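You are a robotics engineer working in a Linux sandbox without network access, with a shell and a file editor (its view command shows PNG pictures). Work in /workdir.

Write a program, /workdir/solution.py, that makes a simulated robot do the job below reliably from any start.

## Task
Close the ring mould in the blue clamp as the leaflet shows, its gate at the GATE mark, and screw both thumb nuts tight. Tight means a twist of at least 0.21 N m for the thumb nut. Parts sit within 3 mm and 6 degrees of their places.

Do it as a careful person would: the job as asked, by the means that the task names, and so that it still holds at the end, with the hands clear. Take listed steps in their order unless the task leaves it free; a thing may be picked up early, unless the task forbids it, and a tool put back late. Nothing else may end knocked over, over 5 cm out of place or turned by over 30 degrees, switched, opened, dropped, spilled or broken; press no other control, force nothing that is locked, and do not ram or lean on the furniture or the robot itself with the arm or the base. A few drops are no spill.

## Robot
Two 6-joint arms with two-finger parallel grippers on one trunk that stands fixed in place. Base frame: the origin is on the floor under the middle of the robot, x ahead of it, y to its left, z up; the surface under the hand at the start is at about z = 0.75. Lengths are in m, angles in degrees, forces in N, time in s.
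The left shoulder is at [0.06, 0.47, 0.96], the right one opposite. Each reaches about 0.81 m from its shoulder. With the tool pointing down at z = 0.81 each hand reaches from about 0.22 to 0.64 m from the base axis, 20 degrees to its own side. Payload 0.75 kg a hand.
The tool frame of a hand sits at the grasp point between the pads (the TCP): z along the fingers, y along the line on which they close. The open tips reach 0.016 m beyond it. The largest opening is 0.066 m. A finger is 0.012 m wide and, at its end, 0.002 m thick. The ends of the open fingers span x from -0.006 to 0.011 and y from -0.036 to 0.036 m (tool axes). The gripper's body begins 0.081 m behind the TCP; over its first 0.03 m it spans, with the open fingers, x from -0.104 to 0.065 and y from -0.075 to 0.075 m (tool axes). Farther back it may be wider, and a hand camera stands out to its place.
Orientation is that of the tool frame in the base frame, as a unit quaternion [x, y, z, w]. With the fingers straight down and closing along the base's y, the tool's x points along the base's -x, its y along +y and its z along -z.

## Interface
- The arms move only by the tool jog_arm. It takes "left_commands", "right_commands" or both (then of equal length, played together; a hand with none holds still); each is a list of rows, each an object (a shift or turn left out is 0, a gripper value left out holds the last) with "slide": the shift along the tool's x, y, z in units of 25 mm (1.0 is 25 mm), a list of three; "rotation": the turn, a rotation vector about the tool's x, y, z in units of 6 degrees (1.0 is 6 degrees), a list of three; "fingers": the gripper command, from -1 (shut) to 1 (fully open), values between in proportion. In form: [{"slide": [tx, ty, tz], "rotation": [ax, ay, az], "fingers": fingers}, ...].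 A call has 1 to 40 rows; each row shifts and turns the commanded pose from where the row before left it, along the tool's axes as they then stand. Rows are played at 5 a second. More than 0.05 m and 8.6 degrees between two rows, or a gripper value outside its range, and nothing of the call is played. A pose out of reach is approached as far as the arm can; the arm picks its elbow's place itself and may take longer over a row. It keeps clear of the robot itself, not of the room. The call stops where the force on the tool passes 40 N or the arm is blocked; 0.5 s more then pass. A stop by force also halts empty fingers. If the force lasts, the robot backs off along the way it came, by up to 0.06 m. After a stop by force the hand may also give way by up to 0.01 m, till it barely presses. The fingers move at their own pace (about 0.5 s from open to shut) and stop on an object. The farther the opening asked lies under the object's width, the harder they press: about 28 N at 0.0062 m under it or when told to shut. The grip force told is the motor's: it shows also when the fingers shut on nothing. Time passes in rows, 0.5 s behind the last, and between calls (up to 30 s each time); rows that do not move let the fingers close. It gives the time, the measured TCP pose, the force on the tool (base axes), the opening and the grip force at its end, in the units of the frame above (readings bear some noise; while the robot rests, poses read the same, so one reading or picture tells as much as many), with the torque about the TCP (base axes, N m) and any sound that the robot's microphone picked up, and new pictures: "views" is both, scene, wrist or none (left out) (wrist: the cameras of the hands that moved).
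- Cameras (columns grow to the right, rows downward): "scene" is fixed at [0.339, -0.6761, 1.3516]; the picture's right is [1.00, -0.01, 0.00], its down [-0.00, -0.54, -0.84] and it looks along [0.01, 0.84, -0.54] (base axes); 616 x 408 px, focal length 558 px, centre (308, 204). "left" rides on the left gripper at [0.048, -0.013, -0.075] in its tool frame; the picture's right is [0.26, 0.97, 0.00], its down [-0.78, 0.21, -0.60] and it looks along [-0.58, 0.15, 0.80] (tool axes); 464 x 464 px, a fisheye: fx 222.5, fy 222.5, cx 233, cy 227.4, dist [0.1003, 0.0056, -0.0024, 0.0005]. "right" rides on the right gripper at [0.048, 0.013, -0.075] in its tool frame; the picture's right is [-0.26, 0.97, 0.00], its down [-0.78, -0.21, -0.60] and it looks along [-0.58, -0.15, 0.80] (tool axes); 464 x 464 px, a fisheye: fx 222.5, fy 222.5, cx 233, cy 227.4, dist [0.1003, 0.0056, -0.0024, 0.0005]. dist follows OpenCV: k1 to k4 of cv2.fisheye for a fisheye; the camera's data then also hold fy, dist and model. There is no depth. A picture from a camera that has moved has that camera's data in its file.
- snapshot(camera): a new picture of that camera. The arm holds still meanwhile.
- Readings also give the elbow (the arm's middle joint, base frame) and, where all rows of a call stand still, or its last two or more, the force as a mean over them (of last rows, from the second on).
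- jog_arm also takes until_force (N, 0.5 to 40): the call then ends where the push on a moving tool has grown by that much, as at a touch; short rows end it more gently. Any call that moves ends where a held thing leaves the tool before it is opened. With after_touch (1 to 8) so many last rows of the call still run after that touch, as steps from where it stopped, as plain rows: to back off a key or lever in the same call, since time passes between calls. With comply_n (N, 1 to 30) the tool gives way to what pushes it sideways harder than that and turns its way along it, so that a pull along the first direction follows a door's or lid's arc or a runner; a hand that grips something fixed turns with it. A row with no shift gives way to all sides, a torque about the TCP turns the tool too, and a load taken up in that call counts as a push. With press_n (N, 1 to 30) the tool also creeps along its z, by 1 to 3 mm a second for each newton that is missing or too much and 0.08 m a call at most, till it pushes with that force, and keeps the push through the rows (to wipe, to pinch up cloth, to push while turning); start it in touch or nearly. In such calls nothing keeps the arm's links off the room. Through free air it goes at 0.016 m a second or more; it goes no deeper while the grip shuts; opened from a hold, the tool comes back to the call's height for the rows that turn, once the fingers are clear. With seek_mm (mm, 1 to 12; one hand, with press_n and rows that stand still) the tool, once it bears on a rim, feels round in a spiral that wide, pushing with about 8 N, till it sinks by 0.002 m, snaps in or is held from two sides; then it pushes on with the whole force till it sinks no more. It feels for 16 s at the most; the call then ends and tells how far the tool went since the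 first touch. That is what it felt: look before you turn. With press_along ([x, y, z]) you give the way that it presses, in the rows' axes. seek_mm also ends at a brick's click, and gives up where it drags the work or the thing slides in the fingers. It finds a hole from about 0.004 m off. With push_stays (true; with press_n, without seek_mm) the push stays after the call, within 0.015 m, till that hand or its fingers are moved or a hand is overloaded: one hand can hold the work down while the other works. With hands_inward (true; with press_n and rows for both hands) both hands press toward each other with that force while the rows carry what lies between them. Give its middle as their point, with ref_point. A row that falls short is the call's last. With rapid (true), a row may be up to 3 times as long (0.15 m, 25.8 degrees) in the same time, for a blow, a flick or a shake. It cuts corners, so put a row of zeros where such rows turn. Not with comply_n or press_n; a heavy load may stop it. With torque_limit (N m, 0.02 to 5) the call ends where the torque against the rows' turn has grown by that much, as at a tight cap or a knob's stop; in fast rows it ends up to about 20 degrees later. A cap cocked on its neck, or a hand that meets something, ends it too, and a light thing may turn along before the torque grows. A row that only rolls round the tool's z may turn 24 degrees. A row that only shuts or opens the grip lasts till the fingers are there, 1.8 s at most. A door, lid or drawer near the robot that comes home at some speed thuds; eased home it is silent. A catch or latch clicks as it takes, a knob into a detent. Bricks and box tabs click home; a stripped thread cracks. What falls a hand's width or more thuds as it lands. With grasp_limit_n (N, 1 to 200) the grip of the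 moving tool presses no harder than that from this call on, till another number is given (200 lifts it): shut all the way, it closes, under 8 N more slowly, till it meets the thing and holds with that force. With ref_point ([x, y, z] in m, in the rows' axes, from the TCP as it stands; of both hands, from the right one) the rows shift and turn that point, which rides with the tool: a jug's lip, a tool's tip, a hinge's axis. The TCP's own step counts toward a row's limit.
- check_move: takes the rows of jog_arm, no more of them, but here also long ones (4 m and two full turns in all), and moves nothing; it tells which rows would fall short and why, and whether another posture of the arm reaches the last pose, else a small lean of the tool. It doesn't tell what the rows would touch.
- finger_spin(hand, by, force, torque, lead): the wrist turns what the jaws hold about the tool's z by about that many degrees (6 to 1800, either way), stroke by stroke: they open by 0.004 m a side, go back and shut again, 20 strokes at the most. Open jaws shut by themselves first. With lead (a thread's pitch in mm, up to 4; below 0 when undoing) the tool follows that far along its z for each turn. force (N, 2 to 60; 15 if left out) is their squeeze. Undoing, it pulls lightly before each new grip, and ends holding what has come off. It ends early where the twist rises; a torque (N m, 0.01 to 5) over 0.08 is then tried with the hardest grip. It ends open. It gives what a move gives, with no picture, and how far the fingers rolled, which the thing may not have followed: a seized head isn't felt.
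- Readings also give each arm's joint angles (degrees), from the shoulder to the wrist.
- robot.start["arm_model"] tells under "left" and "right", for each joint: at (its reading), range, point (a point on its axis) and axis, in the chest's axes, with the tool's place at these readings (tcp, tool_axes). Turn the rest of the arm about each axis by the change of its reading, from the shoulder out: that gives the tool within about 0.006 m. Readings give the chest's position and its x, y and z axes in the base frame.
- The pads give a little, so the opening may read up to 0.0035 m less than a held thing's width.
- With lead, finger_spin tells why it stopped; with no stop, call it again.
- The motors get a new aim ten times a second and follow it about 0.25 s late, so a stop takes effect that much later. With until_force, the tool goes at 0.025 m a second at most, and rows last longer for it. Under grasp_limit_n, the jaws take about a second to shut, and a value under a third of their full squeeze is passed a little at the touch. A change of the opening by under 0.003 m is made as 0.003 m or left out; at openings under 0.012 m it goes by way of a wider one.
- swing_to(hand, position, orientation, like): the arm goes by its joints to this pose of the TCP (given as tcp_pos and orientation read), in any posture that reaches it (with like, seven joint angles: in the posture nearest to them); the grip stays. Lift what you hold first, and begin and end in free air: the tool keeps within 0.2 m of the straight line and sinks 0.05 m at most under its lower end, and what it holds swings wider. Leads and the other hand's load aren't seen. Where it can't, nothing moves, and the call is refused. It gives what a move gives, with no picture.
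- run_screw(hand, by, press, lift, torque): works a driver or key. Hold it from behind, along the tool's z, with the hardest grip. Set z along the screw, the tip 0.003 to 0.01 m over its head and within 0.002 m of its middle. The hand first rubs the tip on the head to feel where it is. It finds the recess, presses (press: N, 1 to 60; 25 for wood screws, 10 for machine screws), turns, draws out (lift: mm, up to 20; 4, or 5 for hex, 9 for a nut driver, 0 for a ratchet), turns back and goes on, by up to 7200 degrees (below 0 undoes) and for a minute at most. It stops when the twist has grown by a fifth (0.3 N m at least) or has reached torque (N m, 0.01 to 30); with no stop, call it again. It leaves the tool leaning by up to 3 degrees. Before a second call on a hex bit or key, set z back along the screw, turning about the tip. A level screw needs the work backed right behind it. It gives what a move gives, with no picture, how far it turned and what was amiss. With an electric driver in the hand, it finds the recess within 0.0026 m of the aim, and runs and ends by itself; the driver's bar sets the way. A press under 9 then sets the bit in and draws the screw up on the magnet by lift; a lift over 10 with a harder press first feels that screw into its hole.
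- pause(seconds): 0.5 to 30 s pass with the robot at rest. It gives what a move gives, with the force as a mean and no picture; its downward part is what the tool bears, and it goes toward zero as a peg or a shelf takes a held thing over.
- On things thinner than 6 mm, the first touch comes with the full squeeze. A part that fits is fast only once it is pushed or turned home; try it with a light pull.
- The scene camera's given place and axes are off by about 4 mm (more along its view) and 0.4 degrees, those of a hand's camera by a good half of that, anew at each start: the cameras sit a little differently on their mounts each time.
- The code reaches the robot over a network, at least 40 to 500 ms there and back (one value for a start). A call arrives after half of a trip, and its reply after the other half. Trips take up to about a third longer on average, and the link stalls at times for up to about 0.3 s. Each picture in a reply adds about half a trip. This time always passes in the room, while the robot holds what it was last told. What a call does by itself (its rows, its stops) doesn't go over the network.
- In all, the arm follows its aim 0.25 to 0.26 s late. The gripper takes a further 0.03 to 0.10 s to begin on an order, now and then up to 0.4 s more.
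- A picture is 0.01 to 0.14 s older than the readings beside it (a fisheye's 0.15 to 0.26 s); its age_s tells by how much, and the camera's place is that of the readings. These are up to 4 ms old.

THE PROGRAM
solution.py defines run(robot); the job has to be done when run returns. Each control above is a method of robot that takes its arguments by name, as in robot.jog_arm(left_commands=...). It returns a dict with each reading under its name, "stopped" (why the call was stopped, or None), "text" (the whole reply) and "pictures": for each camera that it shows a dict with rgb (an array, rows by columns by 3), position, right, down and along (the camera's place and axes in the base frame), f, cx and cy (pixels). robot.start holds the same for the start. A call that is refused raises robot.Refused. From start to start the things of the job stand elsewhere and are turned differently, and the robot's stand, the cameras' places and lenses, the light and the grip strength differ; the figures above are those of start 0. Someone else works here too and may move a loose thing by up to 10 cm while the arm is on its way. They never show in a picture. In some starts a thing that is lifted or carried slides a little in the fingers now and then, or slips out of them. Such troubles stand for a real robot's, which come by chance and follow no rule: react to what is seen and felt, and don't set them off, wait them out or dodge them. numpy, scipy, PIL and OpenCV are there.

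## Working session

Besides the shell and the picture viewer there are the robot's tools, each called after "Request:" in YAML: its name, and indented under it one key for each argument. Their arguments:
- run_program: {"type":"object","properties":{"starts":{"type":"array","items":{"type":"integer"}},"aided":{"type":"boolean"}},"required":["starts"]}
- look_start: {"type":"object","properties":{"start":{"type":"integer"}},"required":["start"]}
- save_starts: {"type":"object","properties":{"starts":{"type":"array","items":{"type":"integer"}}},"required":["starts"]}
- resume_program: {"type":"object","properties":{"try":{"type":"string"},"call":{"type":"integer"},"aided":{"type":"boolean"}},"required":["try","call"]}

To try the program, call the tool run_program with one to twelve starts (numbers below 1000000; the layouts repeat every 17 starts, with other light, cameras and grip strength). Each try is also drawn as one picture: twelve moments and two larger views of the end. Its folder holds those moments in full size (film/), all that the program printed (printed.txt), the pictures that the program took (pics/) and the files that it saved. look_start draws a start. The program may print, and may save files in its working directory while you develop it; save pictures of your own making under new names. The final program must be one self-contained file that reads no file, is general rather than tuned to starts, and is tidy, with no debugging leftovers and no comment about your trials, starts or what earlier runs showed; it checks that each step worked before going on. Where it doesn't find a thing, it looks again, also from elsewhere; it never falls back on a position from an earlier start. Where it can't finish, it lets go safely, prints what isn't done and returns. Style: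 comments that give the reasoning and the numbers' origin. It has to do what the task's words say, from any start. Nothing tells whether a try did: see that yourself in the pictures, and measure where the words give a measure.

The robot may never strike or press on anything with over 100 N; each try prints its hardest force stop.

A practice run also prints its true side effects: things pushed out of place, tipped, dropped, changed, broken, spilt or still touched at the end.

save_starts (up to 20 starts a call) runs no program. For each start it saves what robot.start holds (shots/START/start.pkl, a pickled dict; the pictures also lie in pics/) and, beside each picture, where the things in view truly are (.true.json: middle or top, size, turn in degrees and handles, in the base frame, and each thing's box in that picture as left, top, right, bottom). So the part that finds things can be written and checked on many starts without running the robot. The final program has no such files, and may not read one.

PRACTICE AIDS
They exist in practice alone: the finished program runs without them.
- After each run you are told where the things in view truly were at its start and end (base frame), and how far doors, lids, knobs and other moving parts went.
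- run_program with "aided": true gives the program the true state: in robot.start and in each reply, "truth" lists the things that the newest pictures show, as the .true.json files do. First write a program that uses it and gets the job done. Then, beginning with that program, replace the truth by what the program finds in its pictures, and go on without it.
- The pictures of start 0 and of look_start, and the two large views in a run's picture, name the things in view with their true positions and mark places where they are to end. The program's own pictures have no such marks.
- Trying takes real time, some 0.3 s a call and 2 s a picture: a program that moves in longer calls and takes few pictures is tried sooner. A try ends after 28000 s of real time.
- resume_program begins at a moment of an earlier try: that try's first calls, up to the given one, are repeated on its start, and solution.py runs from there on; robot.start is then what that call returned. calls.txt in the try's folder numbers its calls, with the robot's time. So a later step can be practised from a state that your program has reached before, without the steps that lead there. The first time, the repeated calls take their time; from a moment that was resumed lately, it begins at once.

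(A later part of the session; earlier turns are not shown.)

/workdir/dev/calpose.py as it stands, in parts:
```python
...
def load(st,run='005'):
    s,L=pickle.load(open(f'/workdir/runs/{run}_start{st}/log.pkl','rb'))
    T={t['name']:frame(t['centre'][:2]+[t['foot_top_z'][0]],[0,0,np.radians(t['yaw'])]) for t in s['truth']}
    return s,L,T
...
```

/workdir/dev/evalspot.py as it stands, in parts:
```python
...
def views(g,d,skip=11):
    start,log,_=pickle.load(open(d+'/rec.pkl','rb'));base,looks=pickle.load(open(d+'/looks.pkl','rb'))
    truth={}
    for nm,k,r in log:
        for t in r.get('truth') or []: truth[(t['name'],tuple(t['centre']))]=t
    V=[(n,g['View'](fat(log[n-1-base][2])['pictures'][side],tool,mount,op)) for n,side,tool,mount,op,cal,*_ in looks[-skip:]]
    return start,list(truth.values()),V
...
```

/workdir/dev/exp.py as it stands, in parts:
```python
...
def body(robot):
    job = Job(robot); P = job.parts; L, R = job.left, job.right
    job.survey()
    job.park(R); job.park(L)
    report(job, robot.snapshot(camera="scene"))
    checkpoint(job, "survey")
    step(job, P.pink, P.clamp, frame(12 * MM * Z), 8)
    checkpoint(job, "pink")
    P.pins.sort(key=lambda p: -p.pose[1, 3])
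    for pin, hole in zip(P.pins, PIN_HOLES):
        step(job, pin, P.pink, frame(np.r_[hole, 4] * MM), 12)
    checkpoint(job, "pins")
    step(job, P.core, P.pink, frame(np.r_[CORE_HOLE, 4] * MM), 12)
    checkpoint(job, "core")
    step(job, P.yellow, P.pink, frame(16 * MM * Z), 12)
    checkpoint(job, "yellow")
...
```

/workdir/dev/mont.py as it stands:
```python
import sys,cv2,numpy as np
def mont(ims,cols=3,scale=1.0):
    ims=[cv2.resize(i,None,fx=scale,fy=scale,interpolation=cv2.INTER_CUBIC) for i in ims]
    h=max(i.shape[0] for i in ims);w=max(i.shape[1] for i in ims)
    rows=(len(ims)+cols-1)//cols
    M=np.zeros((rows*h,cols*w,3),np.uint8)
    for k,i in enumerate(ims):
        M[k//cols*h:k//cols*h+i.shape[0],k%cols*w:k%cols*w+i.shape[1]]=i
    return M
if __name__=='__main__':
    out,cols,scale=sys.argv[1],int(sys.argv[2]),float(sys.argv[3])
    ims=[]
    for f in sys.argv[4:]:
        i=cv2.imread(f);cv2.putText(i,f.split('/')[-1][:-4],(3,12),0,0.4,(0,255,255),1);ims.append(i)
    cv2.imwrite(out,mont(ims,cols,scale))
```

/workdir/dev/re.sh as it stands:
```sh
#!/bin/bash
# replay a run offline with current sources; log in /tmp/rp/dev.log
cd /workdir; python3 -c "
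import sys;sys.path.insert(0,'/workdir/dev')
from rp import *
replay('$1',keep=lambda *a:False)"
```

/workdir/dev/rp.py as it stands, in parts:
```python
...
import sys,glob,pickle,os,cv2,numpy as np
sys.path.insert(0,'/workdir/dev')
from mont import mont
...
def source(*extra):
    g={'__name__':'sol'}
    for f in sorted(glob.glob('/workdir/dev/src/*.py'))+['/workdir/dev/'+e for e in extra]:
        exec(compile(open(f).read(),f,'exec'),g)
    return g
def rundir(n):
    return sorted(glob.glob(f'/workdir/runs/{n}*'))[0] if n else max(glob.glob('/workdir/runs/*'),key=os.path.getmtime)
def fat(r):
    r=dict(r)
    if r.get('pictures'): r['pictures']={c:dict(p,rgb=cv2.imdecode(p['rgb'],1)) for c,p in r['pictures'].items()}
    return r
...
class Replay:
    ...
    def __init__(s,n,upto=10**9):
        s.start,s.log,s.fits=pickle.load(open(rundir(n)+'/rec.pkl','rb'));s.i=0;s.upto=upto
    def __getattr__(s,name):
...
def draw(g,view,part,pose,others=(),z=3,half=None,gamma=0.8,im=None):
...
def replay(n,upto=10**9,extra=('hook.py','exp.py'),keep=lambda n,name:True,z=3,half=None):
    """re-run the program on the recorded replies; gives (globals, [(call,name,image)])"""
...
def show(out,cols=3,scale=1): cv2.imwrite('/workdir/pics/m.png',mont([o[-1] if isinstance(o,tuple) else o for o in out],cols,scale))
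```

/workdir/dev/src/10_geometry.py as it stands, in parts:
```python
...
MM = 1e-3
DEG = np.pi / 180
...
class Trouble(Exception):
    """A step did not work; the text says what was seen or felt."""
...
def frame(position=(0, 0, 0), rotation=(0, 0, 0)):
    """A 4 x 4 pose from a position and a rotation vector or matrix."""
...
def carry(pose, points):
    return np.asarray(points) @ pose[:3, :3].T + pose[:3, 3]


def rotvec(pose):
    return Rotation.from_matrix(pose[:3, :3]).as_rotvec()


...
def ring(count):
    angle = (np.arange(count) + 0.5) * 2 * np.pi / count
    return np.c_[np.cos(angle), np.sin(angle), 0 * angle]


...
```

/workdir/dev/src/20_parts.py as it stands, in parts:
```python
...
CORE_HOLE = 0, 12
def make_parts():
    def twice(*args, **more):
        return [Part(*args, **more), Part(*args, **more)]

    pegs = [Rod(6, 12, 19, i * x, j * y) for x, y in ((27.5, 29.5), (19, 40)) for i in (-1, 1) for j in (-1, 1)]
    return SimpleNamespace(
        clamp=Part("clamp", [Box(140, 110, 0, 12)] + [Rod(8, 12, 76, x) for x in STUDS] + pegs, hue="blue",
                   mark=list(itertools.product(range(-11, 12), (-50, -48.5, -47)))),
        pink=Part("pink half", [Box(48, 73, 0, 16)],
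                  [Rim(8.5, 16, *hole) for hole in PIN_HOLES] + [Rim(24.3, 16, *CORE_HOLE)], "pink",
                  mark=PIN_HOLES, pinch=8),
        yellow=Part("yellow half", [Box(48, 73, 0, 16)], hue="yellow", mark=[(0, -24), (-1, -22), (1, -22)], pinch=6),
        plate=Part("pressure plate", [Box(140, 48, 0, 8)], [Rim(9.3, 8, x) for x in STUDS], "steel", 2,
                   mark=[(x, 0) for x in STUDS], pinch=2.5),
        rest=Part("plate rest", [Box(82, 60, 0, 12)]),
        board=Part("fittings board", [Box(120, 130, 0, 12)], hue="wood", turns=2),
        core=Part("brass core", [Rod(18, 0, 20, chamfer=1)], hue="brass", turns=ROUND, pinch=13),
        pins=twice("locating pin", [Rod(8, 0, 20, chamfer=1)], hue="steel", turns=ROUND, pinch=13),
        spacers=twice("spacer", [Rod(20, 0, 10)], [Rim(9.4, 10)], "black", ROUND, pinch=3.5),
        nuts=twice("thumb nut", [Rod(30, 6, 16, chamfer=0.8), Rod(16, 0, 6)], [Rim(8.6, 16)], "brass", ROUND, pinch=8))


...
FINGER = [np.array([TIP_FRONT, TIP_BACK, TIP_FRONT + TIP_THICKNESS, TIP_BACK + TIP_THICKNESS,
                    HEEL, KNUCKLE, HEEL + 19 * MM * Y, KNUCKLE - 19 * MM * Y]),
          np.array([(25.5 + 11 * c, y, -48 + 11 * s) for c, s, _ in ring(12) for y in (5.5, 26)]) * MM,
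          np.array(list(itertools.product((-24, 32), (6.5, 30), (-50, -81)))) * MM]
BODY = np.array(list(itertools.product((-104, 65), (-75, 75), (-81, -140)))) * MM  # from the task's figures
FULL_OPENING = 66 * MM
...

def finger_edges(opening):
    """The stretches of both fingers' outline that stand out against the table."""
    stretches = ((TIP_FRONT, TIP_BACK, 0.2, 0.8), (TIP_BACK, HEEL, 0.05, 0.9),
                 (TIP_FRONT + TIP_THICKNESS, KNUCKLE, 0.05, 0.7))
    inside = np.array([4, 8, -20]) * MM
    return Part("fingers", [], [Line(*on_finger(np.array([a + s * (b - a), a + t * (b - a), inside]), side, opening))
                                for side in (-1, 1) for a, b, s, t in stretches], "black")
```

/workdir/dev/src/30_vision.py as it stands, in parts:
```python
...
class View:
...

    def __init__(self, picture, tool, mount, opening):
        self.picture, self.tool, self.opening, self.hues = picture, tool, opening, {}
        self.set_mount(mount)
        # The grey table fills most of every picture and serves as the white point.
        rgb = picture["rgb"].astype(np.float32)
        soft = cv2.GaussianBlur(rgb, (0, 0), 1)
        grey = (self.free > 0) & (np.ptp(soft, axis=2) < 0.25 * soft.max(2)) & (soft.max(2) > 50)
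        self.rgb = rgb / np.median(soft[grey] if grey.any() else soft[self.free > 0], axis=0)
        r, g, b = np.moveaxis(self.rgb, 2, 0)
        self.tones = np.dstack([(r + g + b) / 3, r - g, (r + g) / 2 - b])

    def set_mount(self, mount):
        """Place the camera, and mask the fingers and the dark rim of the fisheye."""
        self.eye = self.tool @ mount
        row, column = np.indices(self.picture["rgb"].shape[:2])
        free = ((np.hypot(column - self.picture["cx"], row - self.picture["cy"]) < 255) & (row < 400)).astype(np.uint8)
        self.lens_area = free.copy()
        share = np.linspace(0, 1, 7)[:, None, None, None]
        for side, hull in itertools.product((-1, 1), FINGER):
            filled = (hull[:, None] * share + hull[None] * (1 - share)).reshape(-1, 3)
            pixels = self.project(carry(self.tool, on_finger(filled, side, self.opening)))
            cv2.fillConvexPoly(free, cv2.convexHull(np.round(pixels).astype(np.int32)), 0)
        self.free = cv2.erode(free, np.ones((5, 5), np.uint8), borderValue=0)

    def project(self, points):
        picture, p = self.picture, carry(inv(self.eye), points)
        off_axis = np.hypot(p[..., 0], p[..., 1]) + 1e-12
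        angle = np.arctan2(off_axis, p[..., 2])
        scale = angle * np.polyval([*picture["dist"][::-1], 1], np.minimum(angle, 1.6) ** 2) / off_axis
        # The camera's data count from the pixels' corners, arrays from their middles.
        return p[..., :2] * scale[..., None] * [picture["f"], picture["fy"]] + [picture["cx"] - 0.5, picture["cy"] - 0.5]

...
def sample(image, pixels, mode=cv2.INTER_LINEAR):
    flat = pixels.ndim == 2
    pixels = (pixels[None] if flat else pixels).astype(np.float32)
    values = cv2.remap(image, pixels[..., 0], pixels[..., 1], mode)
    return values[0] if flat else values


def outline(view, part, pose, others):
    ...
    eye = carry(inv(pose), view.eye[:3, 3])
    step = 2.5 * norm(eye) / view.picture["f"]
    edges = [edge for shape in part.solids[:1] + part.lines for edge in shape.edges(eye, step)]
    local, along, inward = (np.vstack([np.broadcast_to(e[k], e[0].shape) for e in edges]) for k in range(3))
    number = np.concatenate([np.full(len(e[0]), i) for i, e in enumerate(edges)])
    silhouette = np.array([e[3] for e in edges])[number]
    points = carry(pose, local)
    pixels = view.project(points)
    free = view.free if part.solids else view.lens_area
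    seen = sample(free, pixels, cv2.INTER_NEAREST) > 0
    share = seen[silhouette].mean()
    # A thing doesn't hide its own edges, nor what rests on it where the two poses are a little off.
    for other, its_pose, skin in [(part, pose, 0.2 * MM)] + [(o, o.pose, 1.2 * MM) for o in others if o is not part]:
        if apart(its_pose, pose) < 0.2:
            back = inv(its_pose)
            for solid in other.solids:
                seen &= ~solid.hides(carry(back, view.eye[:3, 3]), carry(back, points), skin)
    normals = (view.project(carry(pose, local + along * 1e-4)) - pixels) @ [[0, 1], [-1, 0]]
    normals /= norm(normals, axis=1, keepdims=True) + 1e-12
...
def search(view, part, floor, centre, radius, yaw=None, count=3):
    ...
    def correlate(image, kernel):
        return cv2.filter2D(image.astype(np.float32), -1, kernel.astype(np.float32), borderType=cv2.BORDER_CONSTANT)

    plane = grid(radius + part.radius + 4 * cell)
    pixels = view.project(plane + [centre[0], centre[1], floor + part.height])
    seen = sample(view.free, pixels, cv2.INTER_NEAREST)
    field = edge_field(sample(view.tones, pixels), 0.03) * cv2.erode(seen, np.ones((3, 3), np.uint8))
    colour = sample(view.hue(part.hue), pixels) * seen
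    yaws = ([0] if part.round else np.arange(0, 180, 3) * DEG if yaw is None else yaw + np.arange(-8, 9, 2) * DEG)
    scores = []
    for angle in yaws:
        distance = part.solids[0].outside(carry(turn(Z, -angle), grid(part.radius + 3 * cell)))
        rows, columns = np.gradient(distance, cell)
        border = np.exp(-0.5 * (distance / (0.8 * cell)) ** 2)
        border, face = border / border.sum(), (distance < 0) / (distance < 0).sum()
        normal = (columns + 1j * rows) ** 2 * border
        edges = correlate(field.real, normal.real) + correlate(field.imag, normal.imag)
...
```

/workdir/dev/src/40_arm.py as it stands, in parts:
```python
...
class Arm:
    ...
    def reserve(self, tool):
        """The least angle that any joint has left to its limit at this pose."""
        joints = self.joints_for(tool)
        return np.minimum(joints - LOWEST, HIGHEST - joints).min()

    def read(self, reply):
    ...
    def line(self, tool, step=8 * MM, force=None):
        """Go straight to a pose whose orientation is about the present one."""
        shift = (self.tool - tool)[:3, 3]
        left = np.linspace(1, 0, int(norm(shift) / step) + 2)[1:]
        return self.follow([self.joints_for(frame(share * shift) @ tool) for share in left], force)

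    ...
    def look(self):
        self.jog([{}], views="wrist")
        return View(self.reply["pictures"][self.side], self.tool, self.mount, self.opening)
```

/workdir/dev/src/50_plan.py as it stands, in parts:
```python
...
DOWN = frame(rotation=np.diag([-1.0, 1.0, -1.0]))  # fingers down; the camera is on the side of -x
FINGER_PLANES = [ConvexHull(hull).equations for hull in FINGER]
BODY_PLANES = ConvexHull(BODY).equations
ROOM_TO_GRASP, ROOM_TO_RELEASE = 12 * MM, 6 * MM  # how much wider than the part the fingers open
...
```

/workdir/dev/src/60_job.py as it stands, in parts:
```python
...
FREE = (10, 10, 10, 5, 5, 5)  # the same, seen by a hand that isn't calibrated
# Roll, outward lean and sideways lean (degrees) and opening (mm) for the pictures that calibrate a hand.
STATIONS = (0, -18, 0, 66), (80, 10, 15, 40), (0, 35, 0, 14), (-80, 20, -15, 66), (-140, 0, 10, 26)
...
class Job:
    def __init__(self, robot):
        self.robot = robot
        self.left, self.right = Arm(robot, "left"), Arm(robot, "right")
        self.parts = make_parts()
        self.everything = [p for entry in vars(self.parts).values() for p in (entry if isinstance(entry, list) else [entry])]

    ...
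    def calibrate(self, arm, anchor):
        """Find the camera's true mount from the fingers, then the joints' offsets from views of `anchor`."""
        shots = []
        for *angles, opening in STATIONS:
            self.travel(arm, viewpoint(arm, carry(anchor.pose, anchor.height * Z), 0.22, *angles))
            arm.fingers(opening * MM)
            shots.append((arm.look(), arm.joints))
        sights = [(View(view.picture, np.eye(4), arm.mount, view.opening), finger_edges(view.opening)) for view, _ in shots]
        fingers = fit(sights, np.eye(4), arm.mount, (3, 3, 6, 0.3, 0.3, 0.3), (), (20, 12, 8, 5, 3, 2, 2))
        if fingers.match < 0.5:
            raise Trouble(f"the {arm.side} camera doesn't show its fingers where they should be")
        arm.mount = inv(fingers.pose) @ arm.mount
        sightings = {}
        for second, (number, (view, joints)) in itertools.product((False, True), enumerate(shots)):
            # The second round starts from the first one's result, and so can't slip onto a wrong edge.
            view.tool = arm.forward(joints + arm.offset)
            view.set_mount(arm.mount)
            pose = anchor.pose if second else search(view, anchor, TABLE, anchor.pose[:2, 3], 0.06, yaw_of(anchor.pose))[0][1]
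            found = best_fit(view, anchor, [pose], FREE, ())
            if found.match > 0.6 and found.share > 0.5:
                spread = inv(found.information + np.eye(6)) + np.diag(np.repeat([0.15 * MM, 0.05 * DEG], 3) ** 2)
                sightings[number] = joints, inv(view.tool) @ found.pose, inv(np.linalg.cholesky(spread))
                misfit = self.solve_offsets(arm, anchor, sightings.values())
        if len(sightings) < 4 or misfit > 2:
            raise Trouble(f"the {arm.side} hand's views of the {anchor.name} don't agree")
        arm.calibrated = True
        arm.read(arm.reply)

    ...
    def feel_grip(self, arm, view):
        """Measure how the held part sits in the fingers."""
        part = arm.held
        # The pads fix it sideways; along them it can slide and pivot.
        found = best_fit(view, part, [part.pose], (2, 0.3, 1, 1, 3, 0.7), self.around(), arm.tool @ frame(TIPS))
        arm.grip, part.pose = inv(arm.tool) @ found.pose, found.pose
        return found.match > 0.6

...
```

```bash
cd /workdir; d=$(ls -d runs/* | tail -1); cat $d/dev.log | sed -n '/checkpoint survey/,$p' | cut -c1-150 | head -90
```

```text
[68] checkpoint survey
[68] ===== pink half
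[68] plan 3.222024881746365 [-18.58  30.46 116.22 -13.68  26.03  31.25]
[70] fingers 66.0 -> 66.0
[71]   fit pink half share 1.00 match 0.03 score 0.01 [ 2.49 -0.23  0.04 -0.    0.    1.85]
[71] TROUBLE the pink half isn't where it was seen
[73]   fit pink half share 1.00 match 0.73 score 0.76 [ 0.33 -1.87 -0.56  0.17 -0.05  1.2 ]
[73] spot pink half True like 0.87 share 1.00 match 0.73 score 0.76 [481.78 337.32 749.44   0.18   0.05  61.2 ]
[73] plan 3.0960543224095765 [-17.85  60.59  58.94  -1.08  81.99   8.96]
[75] fingers 66.0 -> 66.0
[76]   fit pink half share 1.00 match 0.97 score 0.95 [ 0.03 -0.16 -1.2   0.09  0.01 -0.07]
[77] fingers 60.0 -> 60.0
[78] line l err [-1.78 -0.15  0.19 -0.04 -0.1   0.46] F None bias [ 0.08 -0.2   0.48  0.8  -0.17 -0.48]
[79] line l err [ 0.74 -1.27  2.48 -0.31 -0.11  0.03] F None bias [ 0.08 -0.2   0.48  0.54 -0.14 -0.48]
[80] line l err [ 0.69 -0.41  0.26 -0.19 -0.37 -0.17] F None bias [ 0.06 -0.39  0.48  0.54 -0.43 -0.34]
[80] settle True [ 0.79 -0.43  0.2 ]
[81] line l err [ 0.59 -0.08  1.89 -0.01 -0.31 -0.09] F None bias [ 0.02 -0.39  0.48  0.66 -0.56 -0.34]
[82] line l err [-0.6   0.5   1.74  0.18  0.24 -0.05] F None bias [ 0.01 -0.39  0.48  0.75 -0.25 -0.34]
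[83] line l err [ 0.9   0.02  0.5   0.01 -0.32 -0.07] F None bias [ 0.   -0.51  0.48  0.88 -0.33 -0.34]
[84] settle True [-0.08 -0.19  0.28]
[86] fingers 0.0 -> 45.1
[87] line l err [ 0.95 -0.32  4.52 -0.09 -0.46 -0.01] F None bias [ 0.   -1.11  0.48  0.67 -0.41 -0.42]
[88]   fit pink half share 0.81 match 0.63 score 0.63 [-0.9   0.93 -1.25  1.95  3.91  1.26]
[89] line l err [-0.19 -0.35  1.06 -0.02  0.25 -0.24] F None bias [ 0.   -1.11  0.16  0.67  0.04 -0.17]
[91] line l err [ 0.32  1.47 -7.13  0.36  0.74  0.7 ] F None bias [-0.26 -0.07  0.16  0.6  -0.   -0.57]
[92]   fit pink half share 0.81 match 0.64 score 0.64 [-0.02 -0.01 -0.04 -0.09  0.54 -0.13]
[92]   fit clamp share 0.69 match 0.77 score 0.75 [ 0.6  -0.43  0.51 -0.1  -0.11 -0.07]
[93] line l err [ 2.99  0.25  1.45 -0.26 -0.12  0.1 ] F None bias [ 0.05 -0.02  0.16  0.37 -0.   -0.45]
[94] line l err [ 2.03 -0.49  2.9   0.   -0.25 -0.08] F None bias [ 0.11 -0.02 -0.24  0.41  0.32 -0.28]
[95] line l err [ 1.49 -1.57  1.74 -0.3  -0.58  0.09] F None bias [ 0.11 -0.13 -0.3   0.88  0.09 -0.59]
[96] line l err [-0.14 -0.62  0.86 -0.18 -0.11  0.1 ] F None bias [ 0.05 -0.25 -0.3   0.89 -0.03 -0.79]
[96] settle True [-0.09 -0.66  0.9 ]
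[97]   fit pink half share 0.81 match 0.66 score 0.64 [-0.05 -0.01  0.05 -0.11  0.18 -0.06]
[97]   fit clamp share 0.68 match 1.00 score 0.95 [-0.24 -0.3   0.52 -0.08 -0.29 -0.12]
[98] line l err [-1.14  1.67 -1.93  0.23  0.14 -0.  ] F None bias [ 0.05 -0.22  0.05  1.06 -0.14 -0.89]
[99] line l err [ 0.16 -0.36  0.38  0.02  0.1   0.  ] F None bias [ 0.05 -0.18  0.05  0.93 -0.06 -0.89]
[102] line l err [ 1.12 -1.36  1.74  0.07 -0.25 -0.22] F None bias [ 0.06 -0.18 -0.3   0.79  0.21 -0.64]
[103] line l err [ 0.3  -1.19  0.4  -0.41 -0.24 -0.21] F None bias [ 0.06 -0.18 -0.3   0.7  -0.2  -0.47]
[105] line l err [-0.47  0.17 -0.01  0.01 -0.   -0.02] F None bias [ 0.06 -0.18 -0.17  0.57  0.09 -0.47]
[105] settle False [-0.47  0.17 -0.  ]
[106] line l err [-0.65  0.52 -0.92  0.15  0.22  0.02] F [0. 0. 0.] bias [ 0.06 -0.18 -0.17  0.57  0.09 -0.47]
[107] line l err [-0.58  0.75 -1.18  0.25  0.22  0.17] F [0. 0. 0.] bias [ 0.06 -0.18 -0.17  0.57  0.09 -0.47]
[108] line l err [-0.09  0.07 -0.38  0.05  0.07  0.05] F [0. 0. 0.] bias [ 0.06 -0.18 -0.17  0.57  0.09 -0.47]
[109] line l err [-0.09  0.37 -1.38 -0.05 -0.05  0.03] F [0. 0. 0.] bias [ 0.06 -0.18 -0.17  0.57  0.09 -0.47]
[110] line l err [-0.8   0.47 -2.62  0.25  0.17 -0.26] F [0. 0. 0.] bias [ 0.06 -0.18 -0.17  0.57  0.09 -0.47]
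[111] line l err [-0.41  0.04 -1.92 -0.19  0.28  0.26] F [-0.  -0.  -1.5] bias [ 0.06 -0.18 -0.17  0.57  0.09 -0.47]
[112] line l err [-0.48  0.15 -2.59 -0.08  0.27  0.29] F [-0.  -0.  -1.5] bias [ 0.06 -0.18 -0.17  0.57  0.09 -0.47]
[113] line l err [-0.58  0.16 -2.9  -0.05  0.28  0.17] F [-0. -0. -3.] bias [ 0.06 -0.18 -0.17  0.57  0.09 -0.47]
[114] line l err [-0.47  0.17 -2.59 -0.04  0.28  0.17] F [-0.  -0.  -4.5] bias [ 0.06 -0.18 -0.17  0.57  0.09 -0.47]
[114] sink left 0.59
[114] rel [ 0.27  0.56 12.69  0.29  0.02 -0.17]
[117] fingers 54.0 -> 54.1
[118] line l err [ 0.03 -1.33  2.59 -0.24 -0.13 -0.21] F None bias [ 0.06 -0.44 -0.23  0.36  0.11 -0.17]
[119]   fit pink half share 1.00 match 0.97 score 0.93 [-0.28  0.07  0.64 -0.04 -0.17 -0.02]
[119] vs truth pink half [ 5.24  1.88 -0.06 -0.04 -0.17 -0.23] [0.482, 0.16, 0.772] 0
[119] vs truth clamp [ 4.79  1.84  0.52 -0.08 -0.29 -1.04] [0.482, 0.16, 0.788] 0
[119] checkpoint pink
[119] ===== locating pin
[119] plan 2.164907757334675 [-62.52  65.53  43.59  -4.42  72.47  -3.35]
[120] line l err [-0.34 -1.05  0.04 -0.12  0.09 -0.13] F None bias [ 0.06 -0.44 -0.33  0.12  0.12  0.03]
[122] line l err [-1.16  1.27 -2.89  0.29  0.1   0.09] F None bias [-0.27 -0.3   0.19 -0.29 -0.31 -0.36]
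[123] fingers 66.0 -> 66.0
[124]   fit locating pin share 1.00 match 0.78 score 0.61 [-0.83 -0.49 -0.01 -0.05 -0.02 -0.  ]
[125] fingers 20.0 -> 19.9
[126] line l err [-0.31  0.77 -0.58  0.09  0.06 -0.02] F None bias [-0.27 -0.3   0.46 -0.31 -0.39 -0.36]
[127] line l err [ 0.73 -0.98  1.56 -0.27 -0.13 -0.09] F None bias [-0.27 -0.3   0.46 -0.31 -0.48 -0.25]
[129] line l err [ 0.99 -1.6   1.3  -0.5  -0.27  0.05] F None bias [-0.26 -0.43  0.46 -0.28 -0.23 -0.27]
[130] line l err [ 0.92 -1.2   1.09 -0.33 -0.23 -0.35] F None bias [-0.25 -0.5   0.41 -0.21 -0.47 -0.21]
[131] line l err [-0.04  0.01  0.48 -0.02 -0.15 -0.2 ] F None bias [-0.25 -0.63  0.41 -0.08 -0.58 -0.1 ]
[131] settle True [0.01 0.01 0.47]
[132] line l err [-0.29  0.94 -2.12  0.32  0.56  0.02] F None bias [-0.25 -0.21  0.41 -0.43 -0.22  0.13]
[133] line l err [1.46 0.65 0.61 0.19 0.1  0.06] F None bias [-0.08 -0.06 -0.01 -0.44  0.25  0.25]
[134] line l err [ 2.28 -1.01  1.48 -0.41 -0.21  0.18] F None bias [ 0.08 -0.06 -0.18 -0.44  0.19  0.25]
[135] line l err [-0.11 -0.31 -0.03 -0.11 -0.13 -0.08] F None bias [ 0.08 -0.06 -0.18 -0.37 -0.04  0.25]
[135] settle True [-0.07 -0.33 -0.04]
[137] fingers 0.0 -> 6.5
[138] line l err [ 0.44 -1.79  5.65 -0.62 -0.25  0.01] F None bias [ 0.08 -0.64 -0.19 -0.39 -0.04  0.25]
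[139]   fit locating pin share 0.00 match 0.00 score 0.00 [ 0. -0.  0. -0. -0. -0.]
[140] line l err [-0.25 -1.12  1.69 -0.18 -0.09 -0.02] F None bias [ 0.08 -0.64 -0.52 -0.39  0.09  0.25]
[142] line l err [-1.64  0.7  -6.22  0.45  0.6   0.15] F None bias [ 0.08  0.05 -0.21  0.32  0.09 -0.41]
[143]   fit locating pin share 0.00 match 0.00 score 0.00 [ 0.  0.  0.  0. -0.  0.]
[143]   fit pink half share 0.34 match 0.94 score 0.90 [-0.39 -0.29  0.1   0.05  0.03  0.04]
[144] line l err [-0.96 -1.23  0.81 -0.02 -0.16 -0.37] F None bias [-0.13  0.05 -0.06  0.4  -0.03 -0.41]
[146] line l err [ 0.94 -1.27  2.56 -0.21 -0.47 -0.12] F None bias [-0.23 -0.23 -0.08  0.4  -0.05 -0.19]
[147] line l err [ 0.25 -0.39  1.99 -0.13 -0.14  0.  ] F None bias [-0.24 -0.45 -0.09  0.4  -0.05 -0.19]
[148] line l err [ 0.11 -0.51  0.79 -0.27 -0.22  0.09] F None bias [-0.24 -0.67 -0.09  0.3  -0.24 -0.24]
[148] settle True [ 0.22 -0.66  0.77]
[149]   fit locating pin share 0.00 match 0.00 score 0.00 [ 0.  0.  0.  0. -0. -0.]
[149]   fit pink half share 0.22 match 0.91 score 0.92 [ 0.13 -0.02  0.05  0.09 -0.    0.11]
[150] line l err [-1.51  1.52 -5.24  0.48  0.77  0.07] F None bias [-0.24  0.01 -0.09  0.22 -0.02 -0.24]
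```

```bash
cd /workdir; d=$(ls -d runs/* | tail -1); cat $d/dev.log | sed -n '/^\[151\]/,$p' | grep -v "line l err.*None" | cut -c1-110 | head -70; cat > /tmp/v.py <<'E'
import sys;sys.path.insert(0,'/workdir/dev')
from rp import *
g,out=replay('020',keep=lambda n,name:n in(88,97,124,139,149) and name!='clamp',z=3,half=220)
R=Replay('020');ims=[o[2] for o in out][:6]
show(ims,3,1)
E
python3 /tmp/v.py >/dev/null
```

```text
[153] settle True [-0.    0.09  0.78]
[154] line l err [ 1.82 -0.24  1.27 -0.13 -0.39 -0.23] F [0. 0. 0.] bias [-0.19 -0.12 -0.11  0.3   0.12 -0.24]
[155] line l err [ 0.41  0.53 -0.92  0.18 -0.12 -0.21] F [0. 0. 0.] bias [-0.19 -0.12 -0.11  0.3   0.12 -0.24]
[156] line l err [ 0.24  0.47 -1.02  0.22 -0.01 -0.2 ] F [0. 0. 0.] bias [-0.19 -0.12 -0.11  0.3   0.12 -0.24]
[157] line l err [ 0.26  0.78 -1.7   0.22 -0.02 -0.06] F [0. 0. 0.] bias [-0.19 -0.12 -0.11  0.3   0.12 -0.24]
[158] line l err [ 0.07  0.21 -0.82  0.11  0.    0.07] F [0. 0. 0.] bias [-0.19 -0.12 -0.11  0.3   0.12 -0.24]
[159] line l err [ 0.2   0.07 -1.75  0.18  0.22  0.1 ] F [0. 0. 0.] bias [-0.19 -0.12 -0.11  0.3   0.12 -0.24]
[160] line l err [ 0.2   0.17 -3.1   0.18  0.22 -0.01] F [0. 0. 0.] bias [-0.19 -0.12 -0.11  0.3   0.12 -0.24]
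[161] line l err [-0.13  0.31 -2.75 -0.02 -0.08  0.07] F [-0.  -0.  -1.5] bias [-0.19 -0.12 -0.11  0.3   0.12 
[162] line l err [-0.22  0.24 -2.82  0.01  0.03 -0.03] F [-0. -0. -3.] bias [-0.19 -0.12 -0.11  0.3   0.12 -0.
[163] line l err [-0.21  0.57 -2.34  0.04  0.14  0.09] F [-0.  -0.  -4.5] bias [-0.19 -0.12 -0.11  0.3   0.12 
[163] sink left 0.34
[163] rel [-13.39 -24.78   4.33   0.09  -0.12  59.91]
[166] fingers 14.0 -> 13.5
[168]   fit locating pin share 1.00 match 0.75 score 0.55 [ 2.27  0.38 -0.01 -0.01  0.   24.26]
[168] vs truth locating pin [ 6.03  2.46 -2.65 -0.01  0.    0.  ] [0.456, 0.171, 0.781] 0
[168] vs truth pink half [ 4.91  2.25 -0.6   0.05  0.03 -0.19] [0.482, 0.16, 0.772] 0
[168] ===== locating pin
[168] plan 3.3109033794081615 [ -60.92   67.09   41.25  -11.92   66.04 -133.91]
[172] fingers 66.0 -> 65.5
[173]   fit locating pin share 1.00 match 0.85 score 0.56 [  0.77   1.24  -0.06  -0.     0.01 -75.  ]
[174] fingers 20.0 -> 20.3
[180] STOP jog_arm None True
[183] settle False [  9.46 -22.71 -13.76]
[185] STOP jog_arm None True
[186] STOP jog_arm None True
[187] STOP jog_arm None True
[188] STOP jog_arm None True
[189] STOP jog_arm None True
[190] STOP jog_arm None True
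[191] STOP jog_arm None True
[192] STOP jog_arm None True
[192] settle False [  7.74 -12.12  10.55]
[194] fingers 0.0 -> 0.0
[194] TROUBLE the fingers didn't close on the locating pin
[198]   fit locating pin share 1.00 match 0.70 score 0.49 [-0.13  0.24  0.04 -0.01  0.01  0.  ]
[198]   fit locating pin share 1.00 match 0.85 score 0.65 [-0.28  0.06  0.02 -0.   -0.01  0.  ]
[198] spot locating pin True like 0.73 share 1.00 match 0.85 score 0.65 [ 355.01 -116.98  756.02   -0.     -0.
[198] plan 6.6225305615394925 [ -58.48   75.08   27.28  -15.78   62.23 -145.16]
[201] fingers 66.0 -> 65.5
[202]   fit locating pin share 1.00 match 0.93 score 0.59 [  0.1    0.94  -0.03  -0.    -0.   -90.  ]
[203] fingers 20.0 -> 19.9
[209] STOP jog_arm None True
[213] settle False [ 56.68 -91.77   2.69]
[216] STOP jog_arm None True
[217] STOP jog_arm None True
[218] STOP jog_arm None True
[219] STOP jog_arm None True
[220] STOP jog_arm None True
[221] STOP jog_arm None True
[222] STOP jog_arm None True
[222] settle False [ 39.4  -88.63  16.48]
[224] fingers 0.0 -> 0.0
[224] TROUBLE the fingers didn't close on the locating pin
[228]   fit locating pin share 1.00 match 0.47 score 0.40 [ 0.23  0.18 -0.01  0.02 -0.03 -0.  ]
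[228]   fit locating pin share 1.00 match 0.91 score 0.65 [ 0.01 -0.34 -0.02 -0.    0.    0.  ]
[228] spot locating pin True like 0.75 share 1.00 match 0.91 score 0.65 [ 355.08 -117.22  755.98   -0.      0.
[228] Traceback (most recent call last):
  File "solution.py", line 1093, in dev_run
    body(rec)
    ~~~~^^^^^
  File "solution.py", line 1146, in body
    step(job, pin, P.pink, frame(np.r_[hole, 4] * MM), 12)
    ~~~~^^^^^^^^^^^^^^^^^^^^^^^^^^^^^^^^^^^^^^^^^^^^^^^^^^
  File "solution.py", line 1131, in step
    left = job.put(L, base, seat, entry * MM)
  File "solution.py", line 1003, in put
    seat = min(likenesses(part, seat), key=lambda pose: easiest(
               ~~~~~~~~~~^^^^^^^^^^^^
  File "solution.py", line 682, in likenesses
```

View /workdir/pics/m.png

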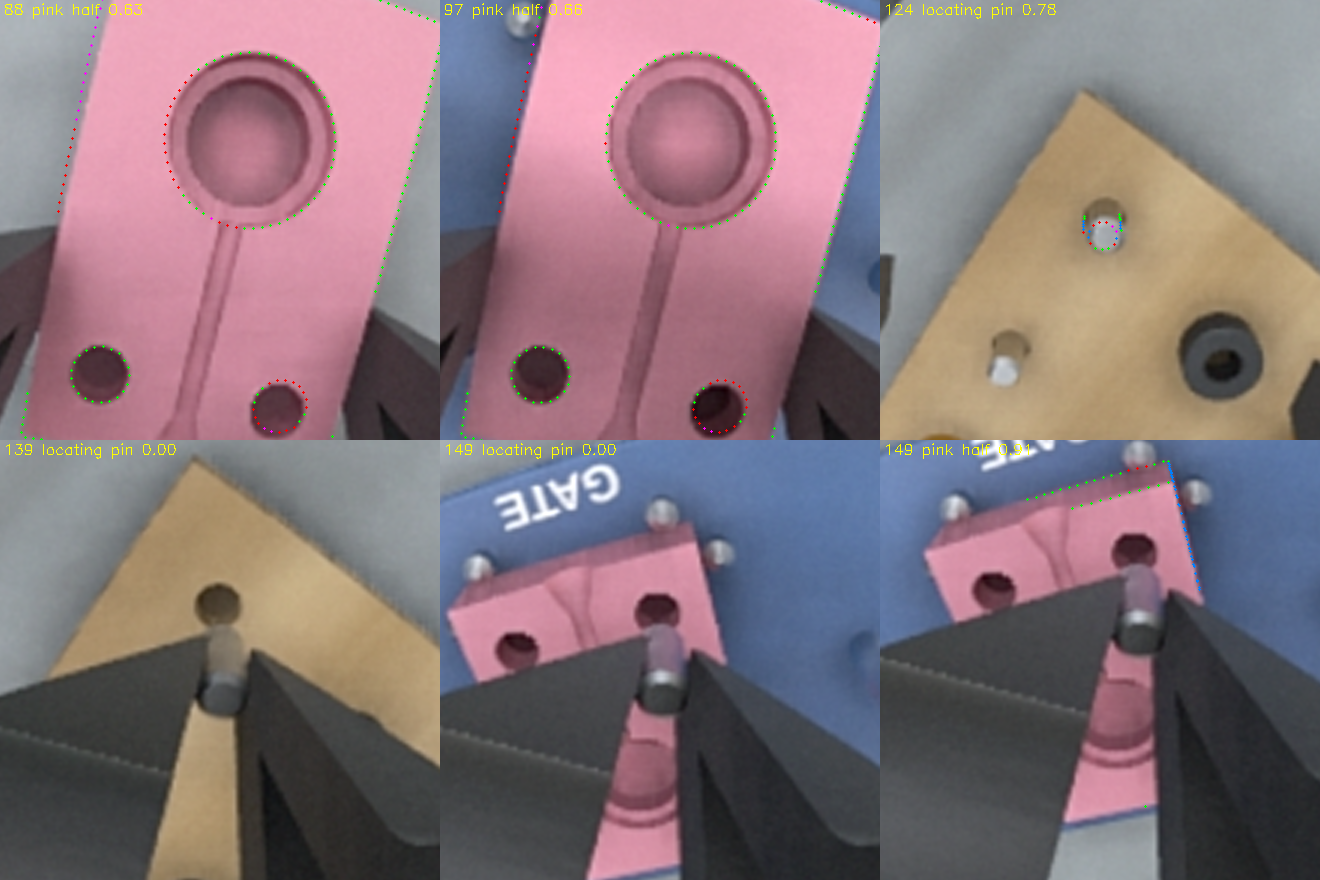

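```bash
cd /workdir; cat > /tmp/v.py <<'E'
import sys;sys.path.insert(0,'/workdir/dev')
from rp import *
from evalspot import views
os.chdir('/tmp/rp');g=source('hook.py');g['say']=lambda *a:None;ims=[]
start,truth,V=views(g,rundir('020'),100)
for n,v in V:
    if n in (88,149,124):
        im=(255*(v.picture['rgb'][:,:,::-1]/255)**.6).astype(np.uint8).copy()
        cs,_=cv2.findContours(v.free,cv2.RETR_LIST,cv2.CHAIN_APPROX_NONE);cv2.drawContours(im,cs,-1,(0,0,255),1);ims.append(im)
show(ims,3)
print([t for t in truth if t['name'] in('pink mould half','locating pin')][-8:])
E
python3 /tmp/v.py | tr '}' '\n' | cut -c1-200; sed -i 's/Box(140, 110, 0, 12)\] + \[Rod(8, 12, 76, x)/Box(140, 110, 0, 14)] + [Rod(8, 14, 76, x)/; s/Rod(6, 12, 19, i/Rod(6, 14, 21, i/' dev/src/20_parts.py; for r in 020; do grep "^\[20\] \(solve\|calib\)" runs/$r*/dev.log | tail -2;  dev/re.sh $r >/dev/null; grep "^\[20\] " /tmp/rp/dev.log | tail -11 | grep -v solve;  grep "^\[20\] solve" /tmp/rp/dev.log | tail -1; done
```

```text
[{'name': 'locating pin', 'centre': [0.456, 0.171, 0.784], 'size': [0.008, 0.008, 0.02], 'yaw': -44.0, 'tilt': 0, 'foot_top_z': [0.774, 0.794]
, {'name': 'locating pin', 'centre': [0.456, 0.171, 0.782], 'size': [0.008, 0.008, 0.02], 'yaw': -44.0, 'tilt': 0, 'foot_top_z': [0.772, 0.792]
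, {'name': 'locating pin', 'centre': [0.456, 0.171, 0.781], 'size': [0.008, 0.008, 0.02], 'yaw': -44.0, 'tilt': 0, 'foot_top_z': [0.771, 0.791]
, {'name': 'locating pin', 'centre': [0.456, 0.171, 0.78], 'size': [0.008, 0.008, 0.02], 'yaw': -44.0, 'tilt': 0, 'foot_top_z': [0.77, 0.79]
, {'name': 'locating pin', 'centre': [0.455, 0.172, 0.781], 'size': [0.008, 0.008, 0.02], 'yaw': -43.0, 'tilt': 1, 'foot_top_z': [0.771, 0.791]
, {'name': 'locating pin', 'centre': [0.346, -0.115, 0.766], 'size': [0.008, 0.008, 0.02], 'yaw': -63.0, 'tilt': 0, 'foot_top_z': [0.756, 0.776]
, {'name': 'locating pin', 'centre': [0.349, -0.119, 0.766], 'size': [0.008, 0.008, 0.02], 'yaw': -61.0, 'tilt': 0, 'foot_top_z': [0.756, 0.776]
, {'name': 'locating pin', 'centre': [0.35, -0.119, 0.766], 'size': [0.008, 0.008, 0.02], 'yaw': -61.0, 'tilt': 0, 'foot_top_z': [0.756, 0.776]
]
[20] solve 5 1.35 [-0.    0.48 -0.26  4.43 -1.81 -0.65]
[20] calibrate left [-0.    0.48 -0.26  4.43 -1.81 -0.65] [495.26 173.4  750.     0.     0.   -82.37] [ 46.82 -13.39 -76.25]
[20]   fit clamp share 1.00 match 0.99 score 0.97 [-0.12 -0.14  0.57 -0.48 -0.22  0.01]
[20]   fit clamp share 1.00 match 0.86 score 0.78 [ 0.09 -0.02  0.02 -0.26 -0.16 -0.13]
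[20]   fit clamp share 1.00 match 0.74 score 0.70 [ 0.14  0.56 -0.41  0.1  -0.1   0.26]
[20]   fit clamp share 1.00 match 0.80 score 0.79 [-0.25 -0.05 -0.13  0.07  0.32  0.03]
[20]   fit clamp share 0.92 match 1.00 score 0.93 [ 0.23 -0.01  0.61 -0.17 -0.33 -0.06]
[20] calibrate left [ 0.    0.24 -0.25  4.39 -1.72 -0.75] [495.38 173.02 750.     0.     0.   -82.26] [ 46.82 -13.39 -76.25]
[20] solve 5 1.21 [ 0.    0.24 -0.25  4.39 -1.72 -0.75]
```

View /workdir/pics/m.png

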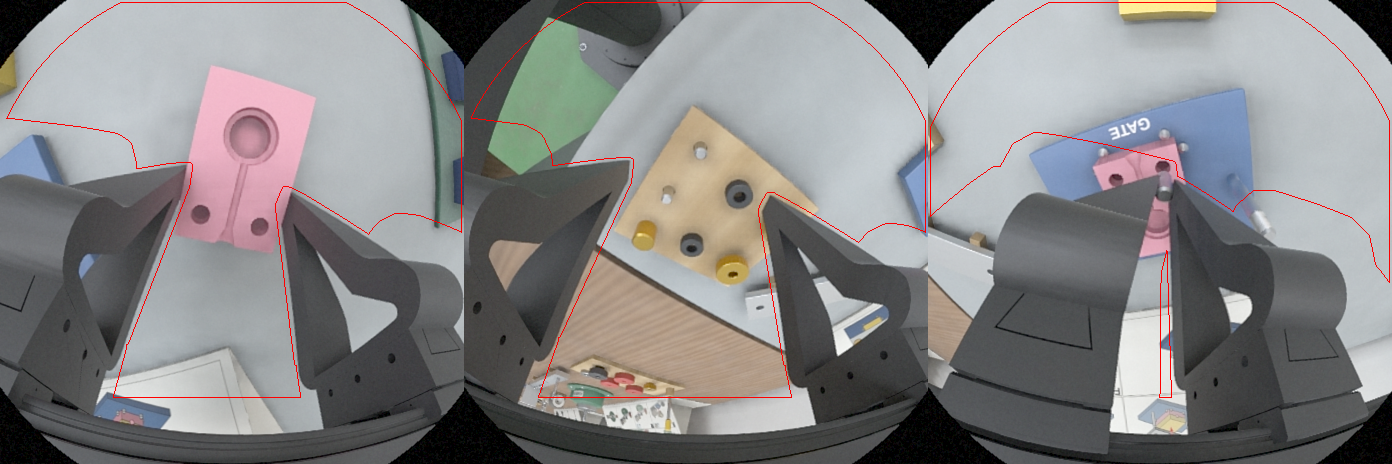

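```bash
cd /workdir; cat > /tmp/f.py <<'E'
import sys;sys.path.insert(0,'/workdir/dev')
from rp import *
from evalspot import views
from scipy.optimize import minimize
os.chdir('/tmp/rp');g=source('hook.py');g['say']=lambda *a:None;ims=[]
start,truth,V=views(g,rundir('020'),100);MM=1e-3
V=[v for n,v in V if n in (88,149,124,139,119,71,46,48,168,76,198)]
print([round(v.opening*1e3) for v in V])
D=[]
for v in V:
    t=cv2.GaussianBlur(v.tones,(0,0),.7);dark=((t[...,0]<.5)&(abs(t[...,1])<.1)&(abs(t[...,2])<.1)).astype(np.uint8);dark[330:]=1
    dark=cv2.morphologyEx(dark,cv2.MORPH_OPEN,np.ones((2,2),np.uint8))
    cs,_=cv2.findContours(dark*v.lens_area,cv2.RETR_EXTERNAL,cv2.CHAIN_APPROX_NONE);m=np.zeros_like(dark);cv2.drawContours(m,[max(cs,key=cv2.contourArea)],-1,1,-1);D.append(m)
F,B,H,K,T=[g[k] for k in('TIP_FRONT','TIP_BACK','HEEL','KNUCKLE','TIP_THICKNESS')];Y=g['Y']
def hulls(p):
    return [np.array([F,B,F+T,B+T,H,K,H+19*MM*Y,np.array(p[0:3])*MM]),
      np.array([(p[3]+p[5]*c,y,p[4]+p[5]*s) for c,s,_ in g['ring'](12) for y in p[6:8]])*MM,
      np.array([(x,y,z) for x in(-24,p[8]) for y in(p[9],p[10]) for z in(p[11],-81)])*MM]
share=np.linspace(0,1,5)[:,None,None,None]
def mask(v,p):
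    m=np.zeros((464,464),np.uint8)
    for side in(-1,1):
        for h in hulls(p):
            f=(h[:,None]*share+h[None]*(1-share)).reshape(-1,3);px=v.project(g['carry'](v.tool,g['on_finger'](f,side,v.opening)))
            cv2.fillConvexPoly(m,cv2.convexHull(np.round(px*8).astype(np.int32)),1,shift=3)
    return m
def cost(p): return sum((np.where(d>0,2*(1-mask(v,p)),mask(v,p))*v.lens_area)[:320].sum() for v,d in zip(V,D))/len(V)
p=np.array([15,5.3,-37.8,20,-48,9,6.5,26,28,6.5,30,-50.]);best=cost(p);rng=np.random.default_rng(0)
for step in(3,2,1,1,.5,.5,.25):
  for _ in range(2):
    for i in range(len(p)):
        for s in(step,-step):
            while True:
                q=p.copy();q[i]+=s;c=cost(q)
                if c<best-2:p,best=q,c
                else:break
print(p,best)
for v in V[:1]+V[3:]:
    im=(255*(v.picture['rgb'][:,:,::-1]/255)**.6).astype(np.uint8).copy()
    cs,_=cv2.findContours(mask(v,p),cv2.RETR_LIST,cv2.CHAIN_APPROX_NONE);cv2.drawContours(im,cs,-1,(0,0,255),1);ims.append(im[120:420])
show([ims[0],ims[3],ims[-3]],3)
E
time python3 /tmp/f.py
```

```text
[26, 66, 66, 45, 54, 66, 6, 6, 14, 26]
[ 26.     2.55 -62.3   17.25 -48.5    9.25   3.25  28.25  15.     6.5   30.   -50.  ] 4626.8
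real	0m11.504s
user	0m11.540s
sys	0m0.132s
```

View /workdir/pics/m.png

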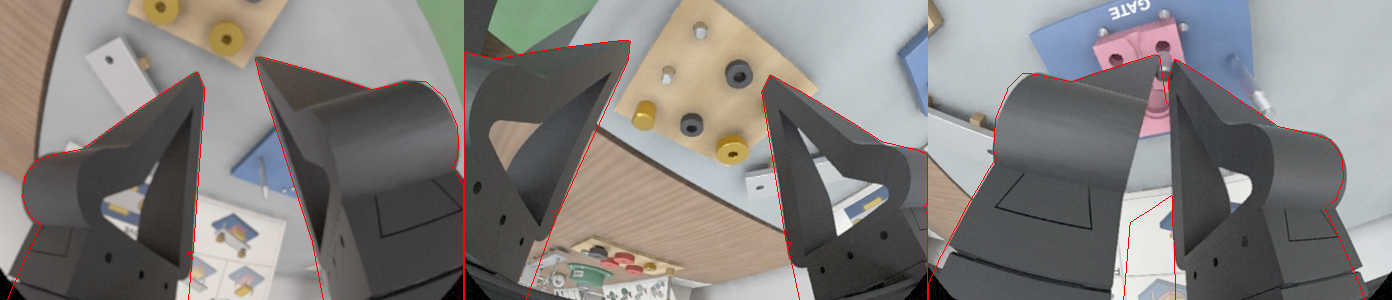

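```bash
cd /workdir; python3 - <<'E'
p='dev/src/20_parts.py';s=open(p).read()
s=s.replace("np.array([(25.5 + 11 * c, y, -48 + 11 * s) for c, s, _ in ring(12) for y in (5.5, 26)]) * MM","np.array([(17.3 + 9.4 * c, y, -48.5 + 9.4 * s) for c, s, _ in ring(12) for y in (6.5, 28.3)]) * MM")
s=s.replace("itertools.product((-24, 32), (6.5, 30), (-50, -81)))) * MM]\n","itertools.product((-24, 20), (6.5, 30), (-50, -81)))) * MM]\nFINGER_PLANES = [ConvexHull(hull).equations for hull in FINGER]\n")
s=s.replace('''def finger_edges(''','''def behind_fingers(eye, points, opening):
    """Which points (in the tool) a finger hides from the eye."""
    hidden = np.zeros(len(points), bool)
    for side, planes in itertools.product((-1, 1), FINGER_PLANES):
        start, end = ((p * [1, side, 1] - opening / 2 * Y) @ planes[:, :3].T + planes[:, 3] for p in (eye, points))
        t = start / (start - end + 1e-12)
        hidden |= np.where(end < start, t, 0).max(1) < np.where(end > start, t, 1).min(1).clip(max=1)
    return hidden


def finger_edges(''')
open(p,'w').write(s)
p='dev/src/50_plan.py';s=open(p).read()
s=s.replace("FINGER_PLANES = [ConvexHull(hull).equations for hull in FINGER]\n","")
open(p,'w').write(s)
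p='dev/src/30_vision.py';s=open(p).read()
s=s.replace('''    free = view.free if part.solids else view.lens_area
    seen = sample(free, pixels, cv2.INTER_NEAREST) > 0
''','''    free = view.lens_area if part is view.held or not part.solids else view.free
    seen = sample(free, pixels, cv2.INTER_NEAREST) > 0
    if part is view.held:
        seen &= ~behind_fingers(view.mount[:3, 3], carry(inv(view.tool), points), view.opening)
''')
s=s.replace('''    def __init__(self, picture, tool, mount, opening):
        self.picture, self.tool, self.opening, self.hues = picture, tool, opening, {}''','''    def __init__(self, picture, tool, mount, opening, held=None):
        self.picture, self.tool, self.opening, self.held, self.hues = picture, tool, opening, held, {}''')
s=s.replace("        self.eye = self.tool @ mount\n","        self.mount, self.eye = mount, self.tool @ mount\n")
s=s.replace("yaws = ([0] if part.round else np.arange(0, 180, 3) * DEG if yaw is None else yaw + np.arange(-8, 9, 2) * DEG)","yaws = [yaw or 0] if part.round else np.arange(0, 180, 3) * DEG if yaw is None else yaw + np.arange(-8, 9, 2) * DEG")
open(p,'w').write(s)
p='dev/src/40_arm.py';s=open(p).read()
s=s.replace("self.tool, self.mount, self.opening)","self.tool, self.mount, self.opening, self.held)")
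s=s.replace('''        shift = (self.tool - tool)[:3, 3]
''','''        if norm(rotvec(tool @ inv(self.tool))) > 12 * DEG or self.reserve(tool) < -2 * DEG:
            raise Trouble(f"the {self.side} arm can't go straight to where it is needed")
        shift = (self.tool - tool)[:3, 3]
''')
open(p,'w').write(s)
p='dev/src/60_job.py';s=open(p).read()
s=s.replace("(2, 0.3, 1, 1, 3, 0.7)","(2, 0.4, 2, 1.5, 4, 1)")
open(p,'w').write(s)
p='dev/exp.py';s=open(p).read()
s=s.replace("frame(12 * MM * Z), 8","frame(14 * MM * Z), 8").replace("np.r_[hole, 4] * MM), 12","np.r_[hole, 6] * MM), 10").replace("np.r_[CORE_HOLE, 4] * MM), 12","np.r_[CORE_HOLE, 6] * MM), 10").replace("frame(16 * MM * Z), 12","frame(16 * MM * Z), 10")
open(p,'w').write(s)
E
cat > dev/inhand.py <<'E'
"""refit held parts in recorded looks"""
import sys;sys.path.insert(0,'/workdir/dev')
from rp import *
os.chdir('/tmp/rp');g=source('hook.py');g['say']=lambda *a:None;ims=[];inv=np.linalg.inv
d=rundir(sys.argv[1]);want=[int(a) for a in sys.argv[2:]]
start,log,_=pickle.load(open(d+'/rec.pkl','rb'));base,looks=pickle.load(open(d+'/looks.pkl','rb'))
P=g['make_parts']();every={p.name:p for e in vars(P).values() for p in(e if isinstance(e,list) else[e])}
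for n,side,tool,mount,op,cal,held,grip in looks:
    if held and(not want or n in want):
        p=every[held];v=g['View'](fat(log[n-1-base][2])['pictures'][side],tool,mount,op,p)
        r=g['best_fit'](v,p,[tool@grip],(2,.4,2,1.5,4,1),(),tool@g['frame'](g['TIPS']))
        print(n,held,f'{r.share:.2f} {r.match:.2f} {r.score:.2f}',getattr(r,'change',np.zeros(6))/np.repeat([1e-3,np.pi/180],3))
        im=draw(g,v,p,r.pose,(),z=6 if p.radius<.011 else 4 if p.round else 2 if p.radius<.05 else 1,half=200);cv2.putText(im,str(n),(3,14),0,.5,(0,255,255),1);ims.append(im)
show(ims[:12],3)
E
python3 dev/inhand.py 020 88 92 97 139 143 149
```

```text
88 pink half 0.86 0.60 0.61 [ 0.19 -0.59  0.64  3.74 -2.86  2.32]
92 pink half 0.93 0.67 0.62 [-0.02  0.07  0.12  0.65 -0.    0.32]
97 pink half 0.94 0.69 0.63 [ 0.01  0.01  0.    0.34 -0.05  0.16]
139 locating pin 0.65 0.91 0.68 [-1.33  0.02 -0.21  0.17  0.88 -0.  ]
143 locating pin 0.70 0.79 0.60 [-0.39  0.08  0.   -0.5  -4.81 -0.02]
149 locating pin 0.65 0.86 0.69 [-1.46 -0.    0.31 -0.28  1.18  0.  ]
```

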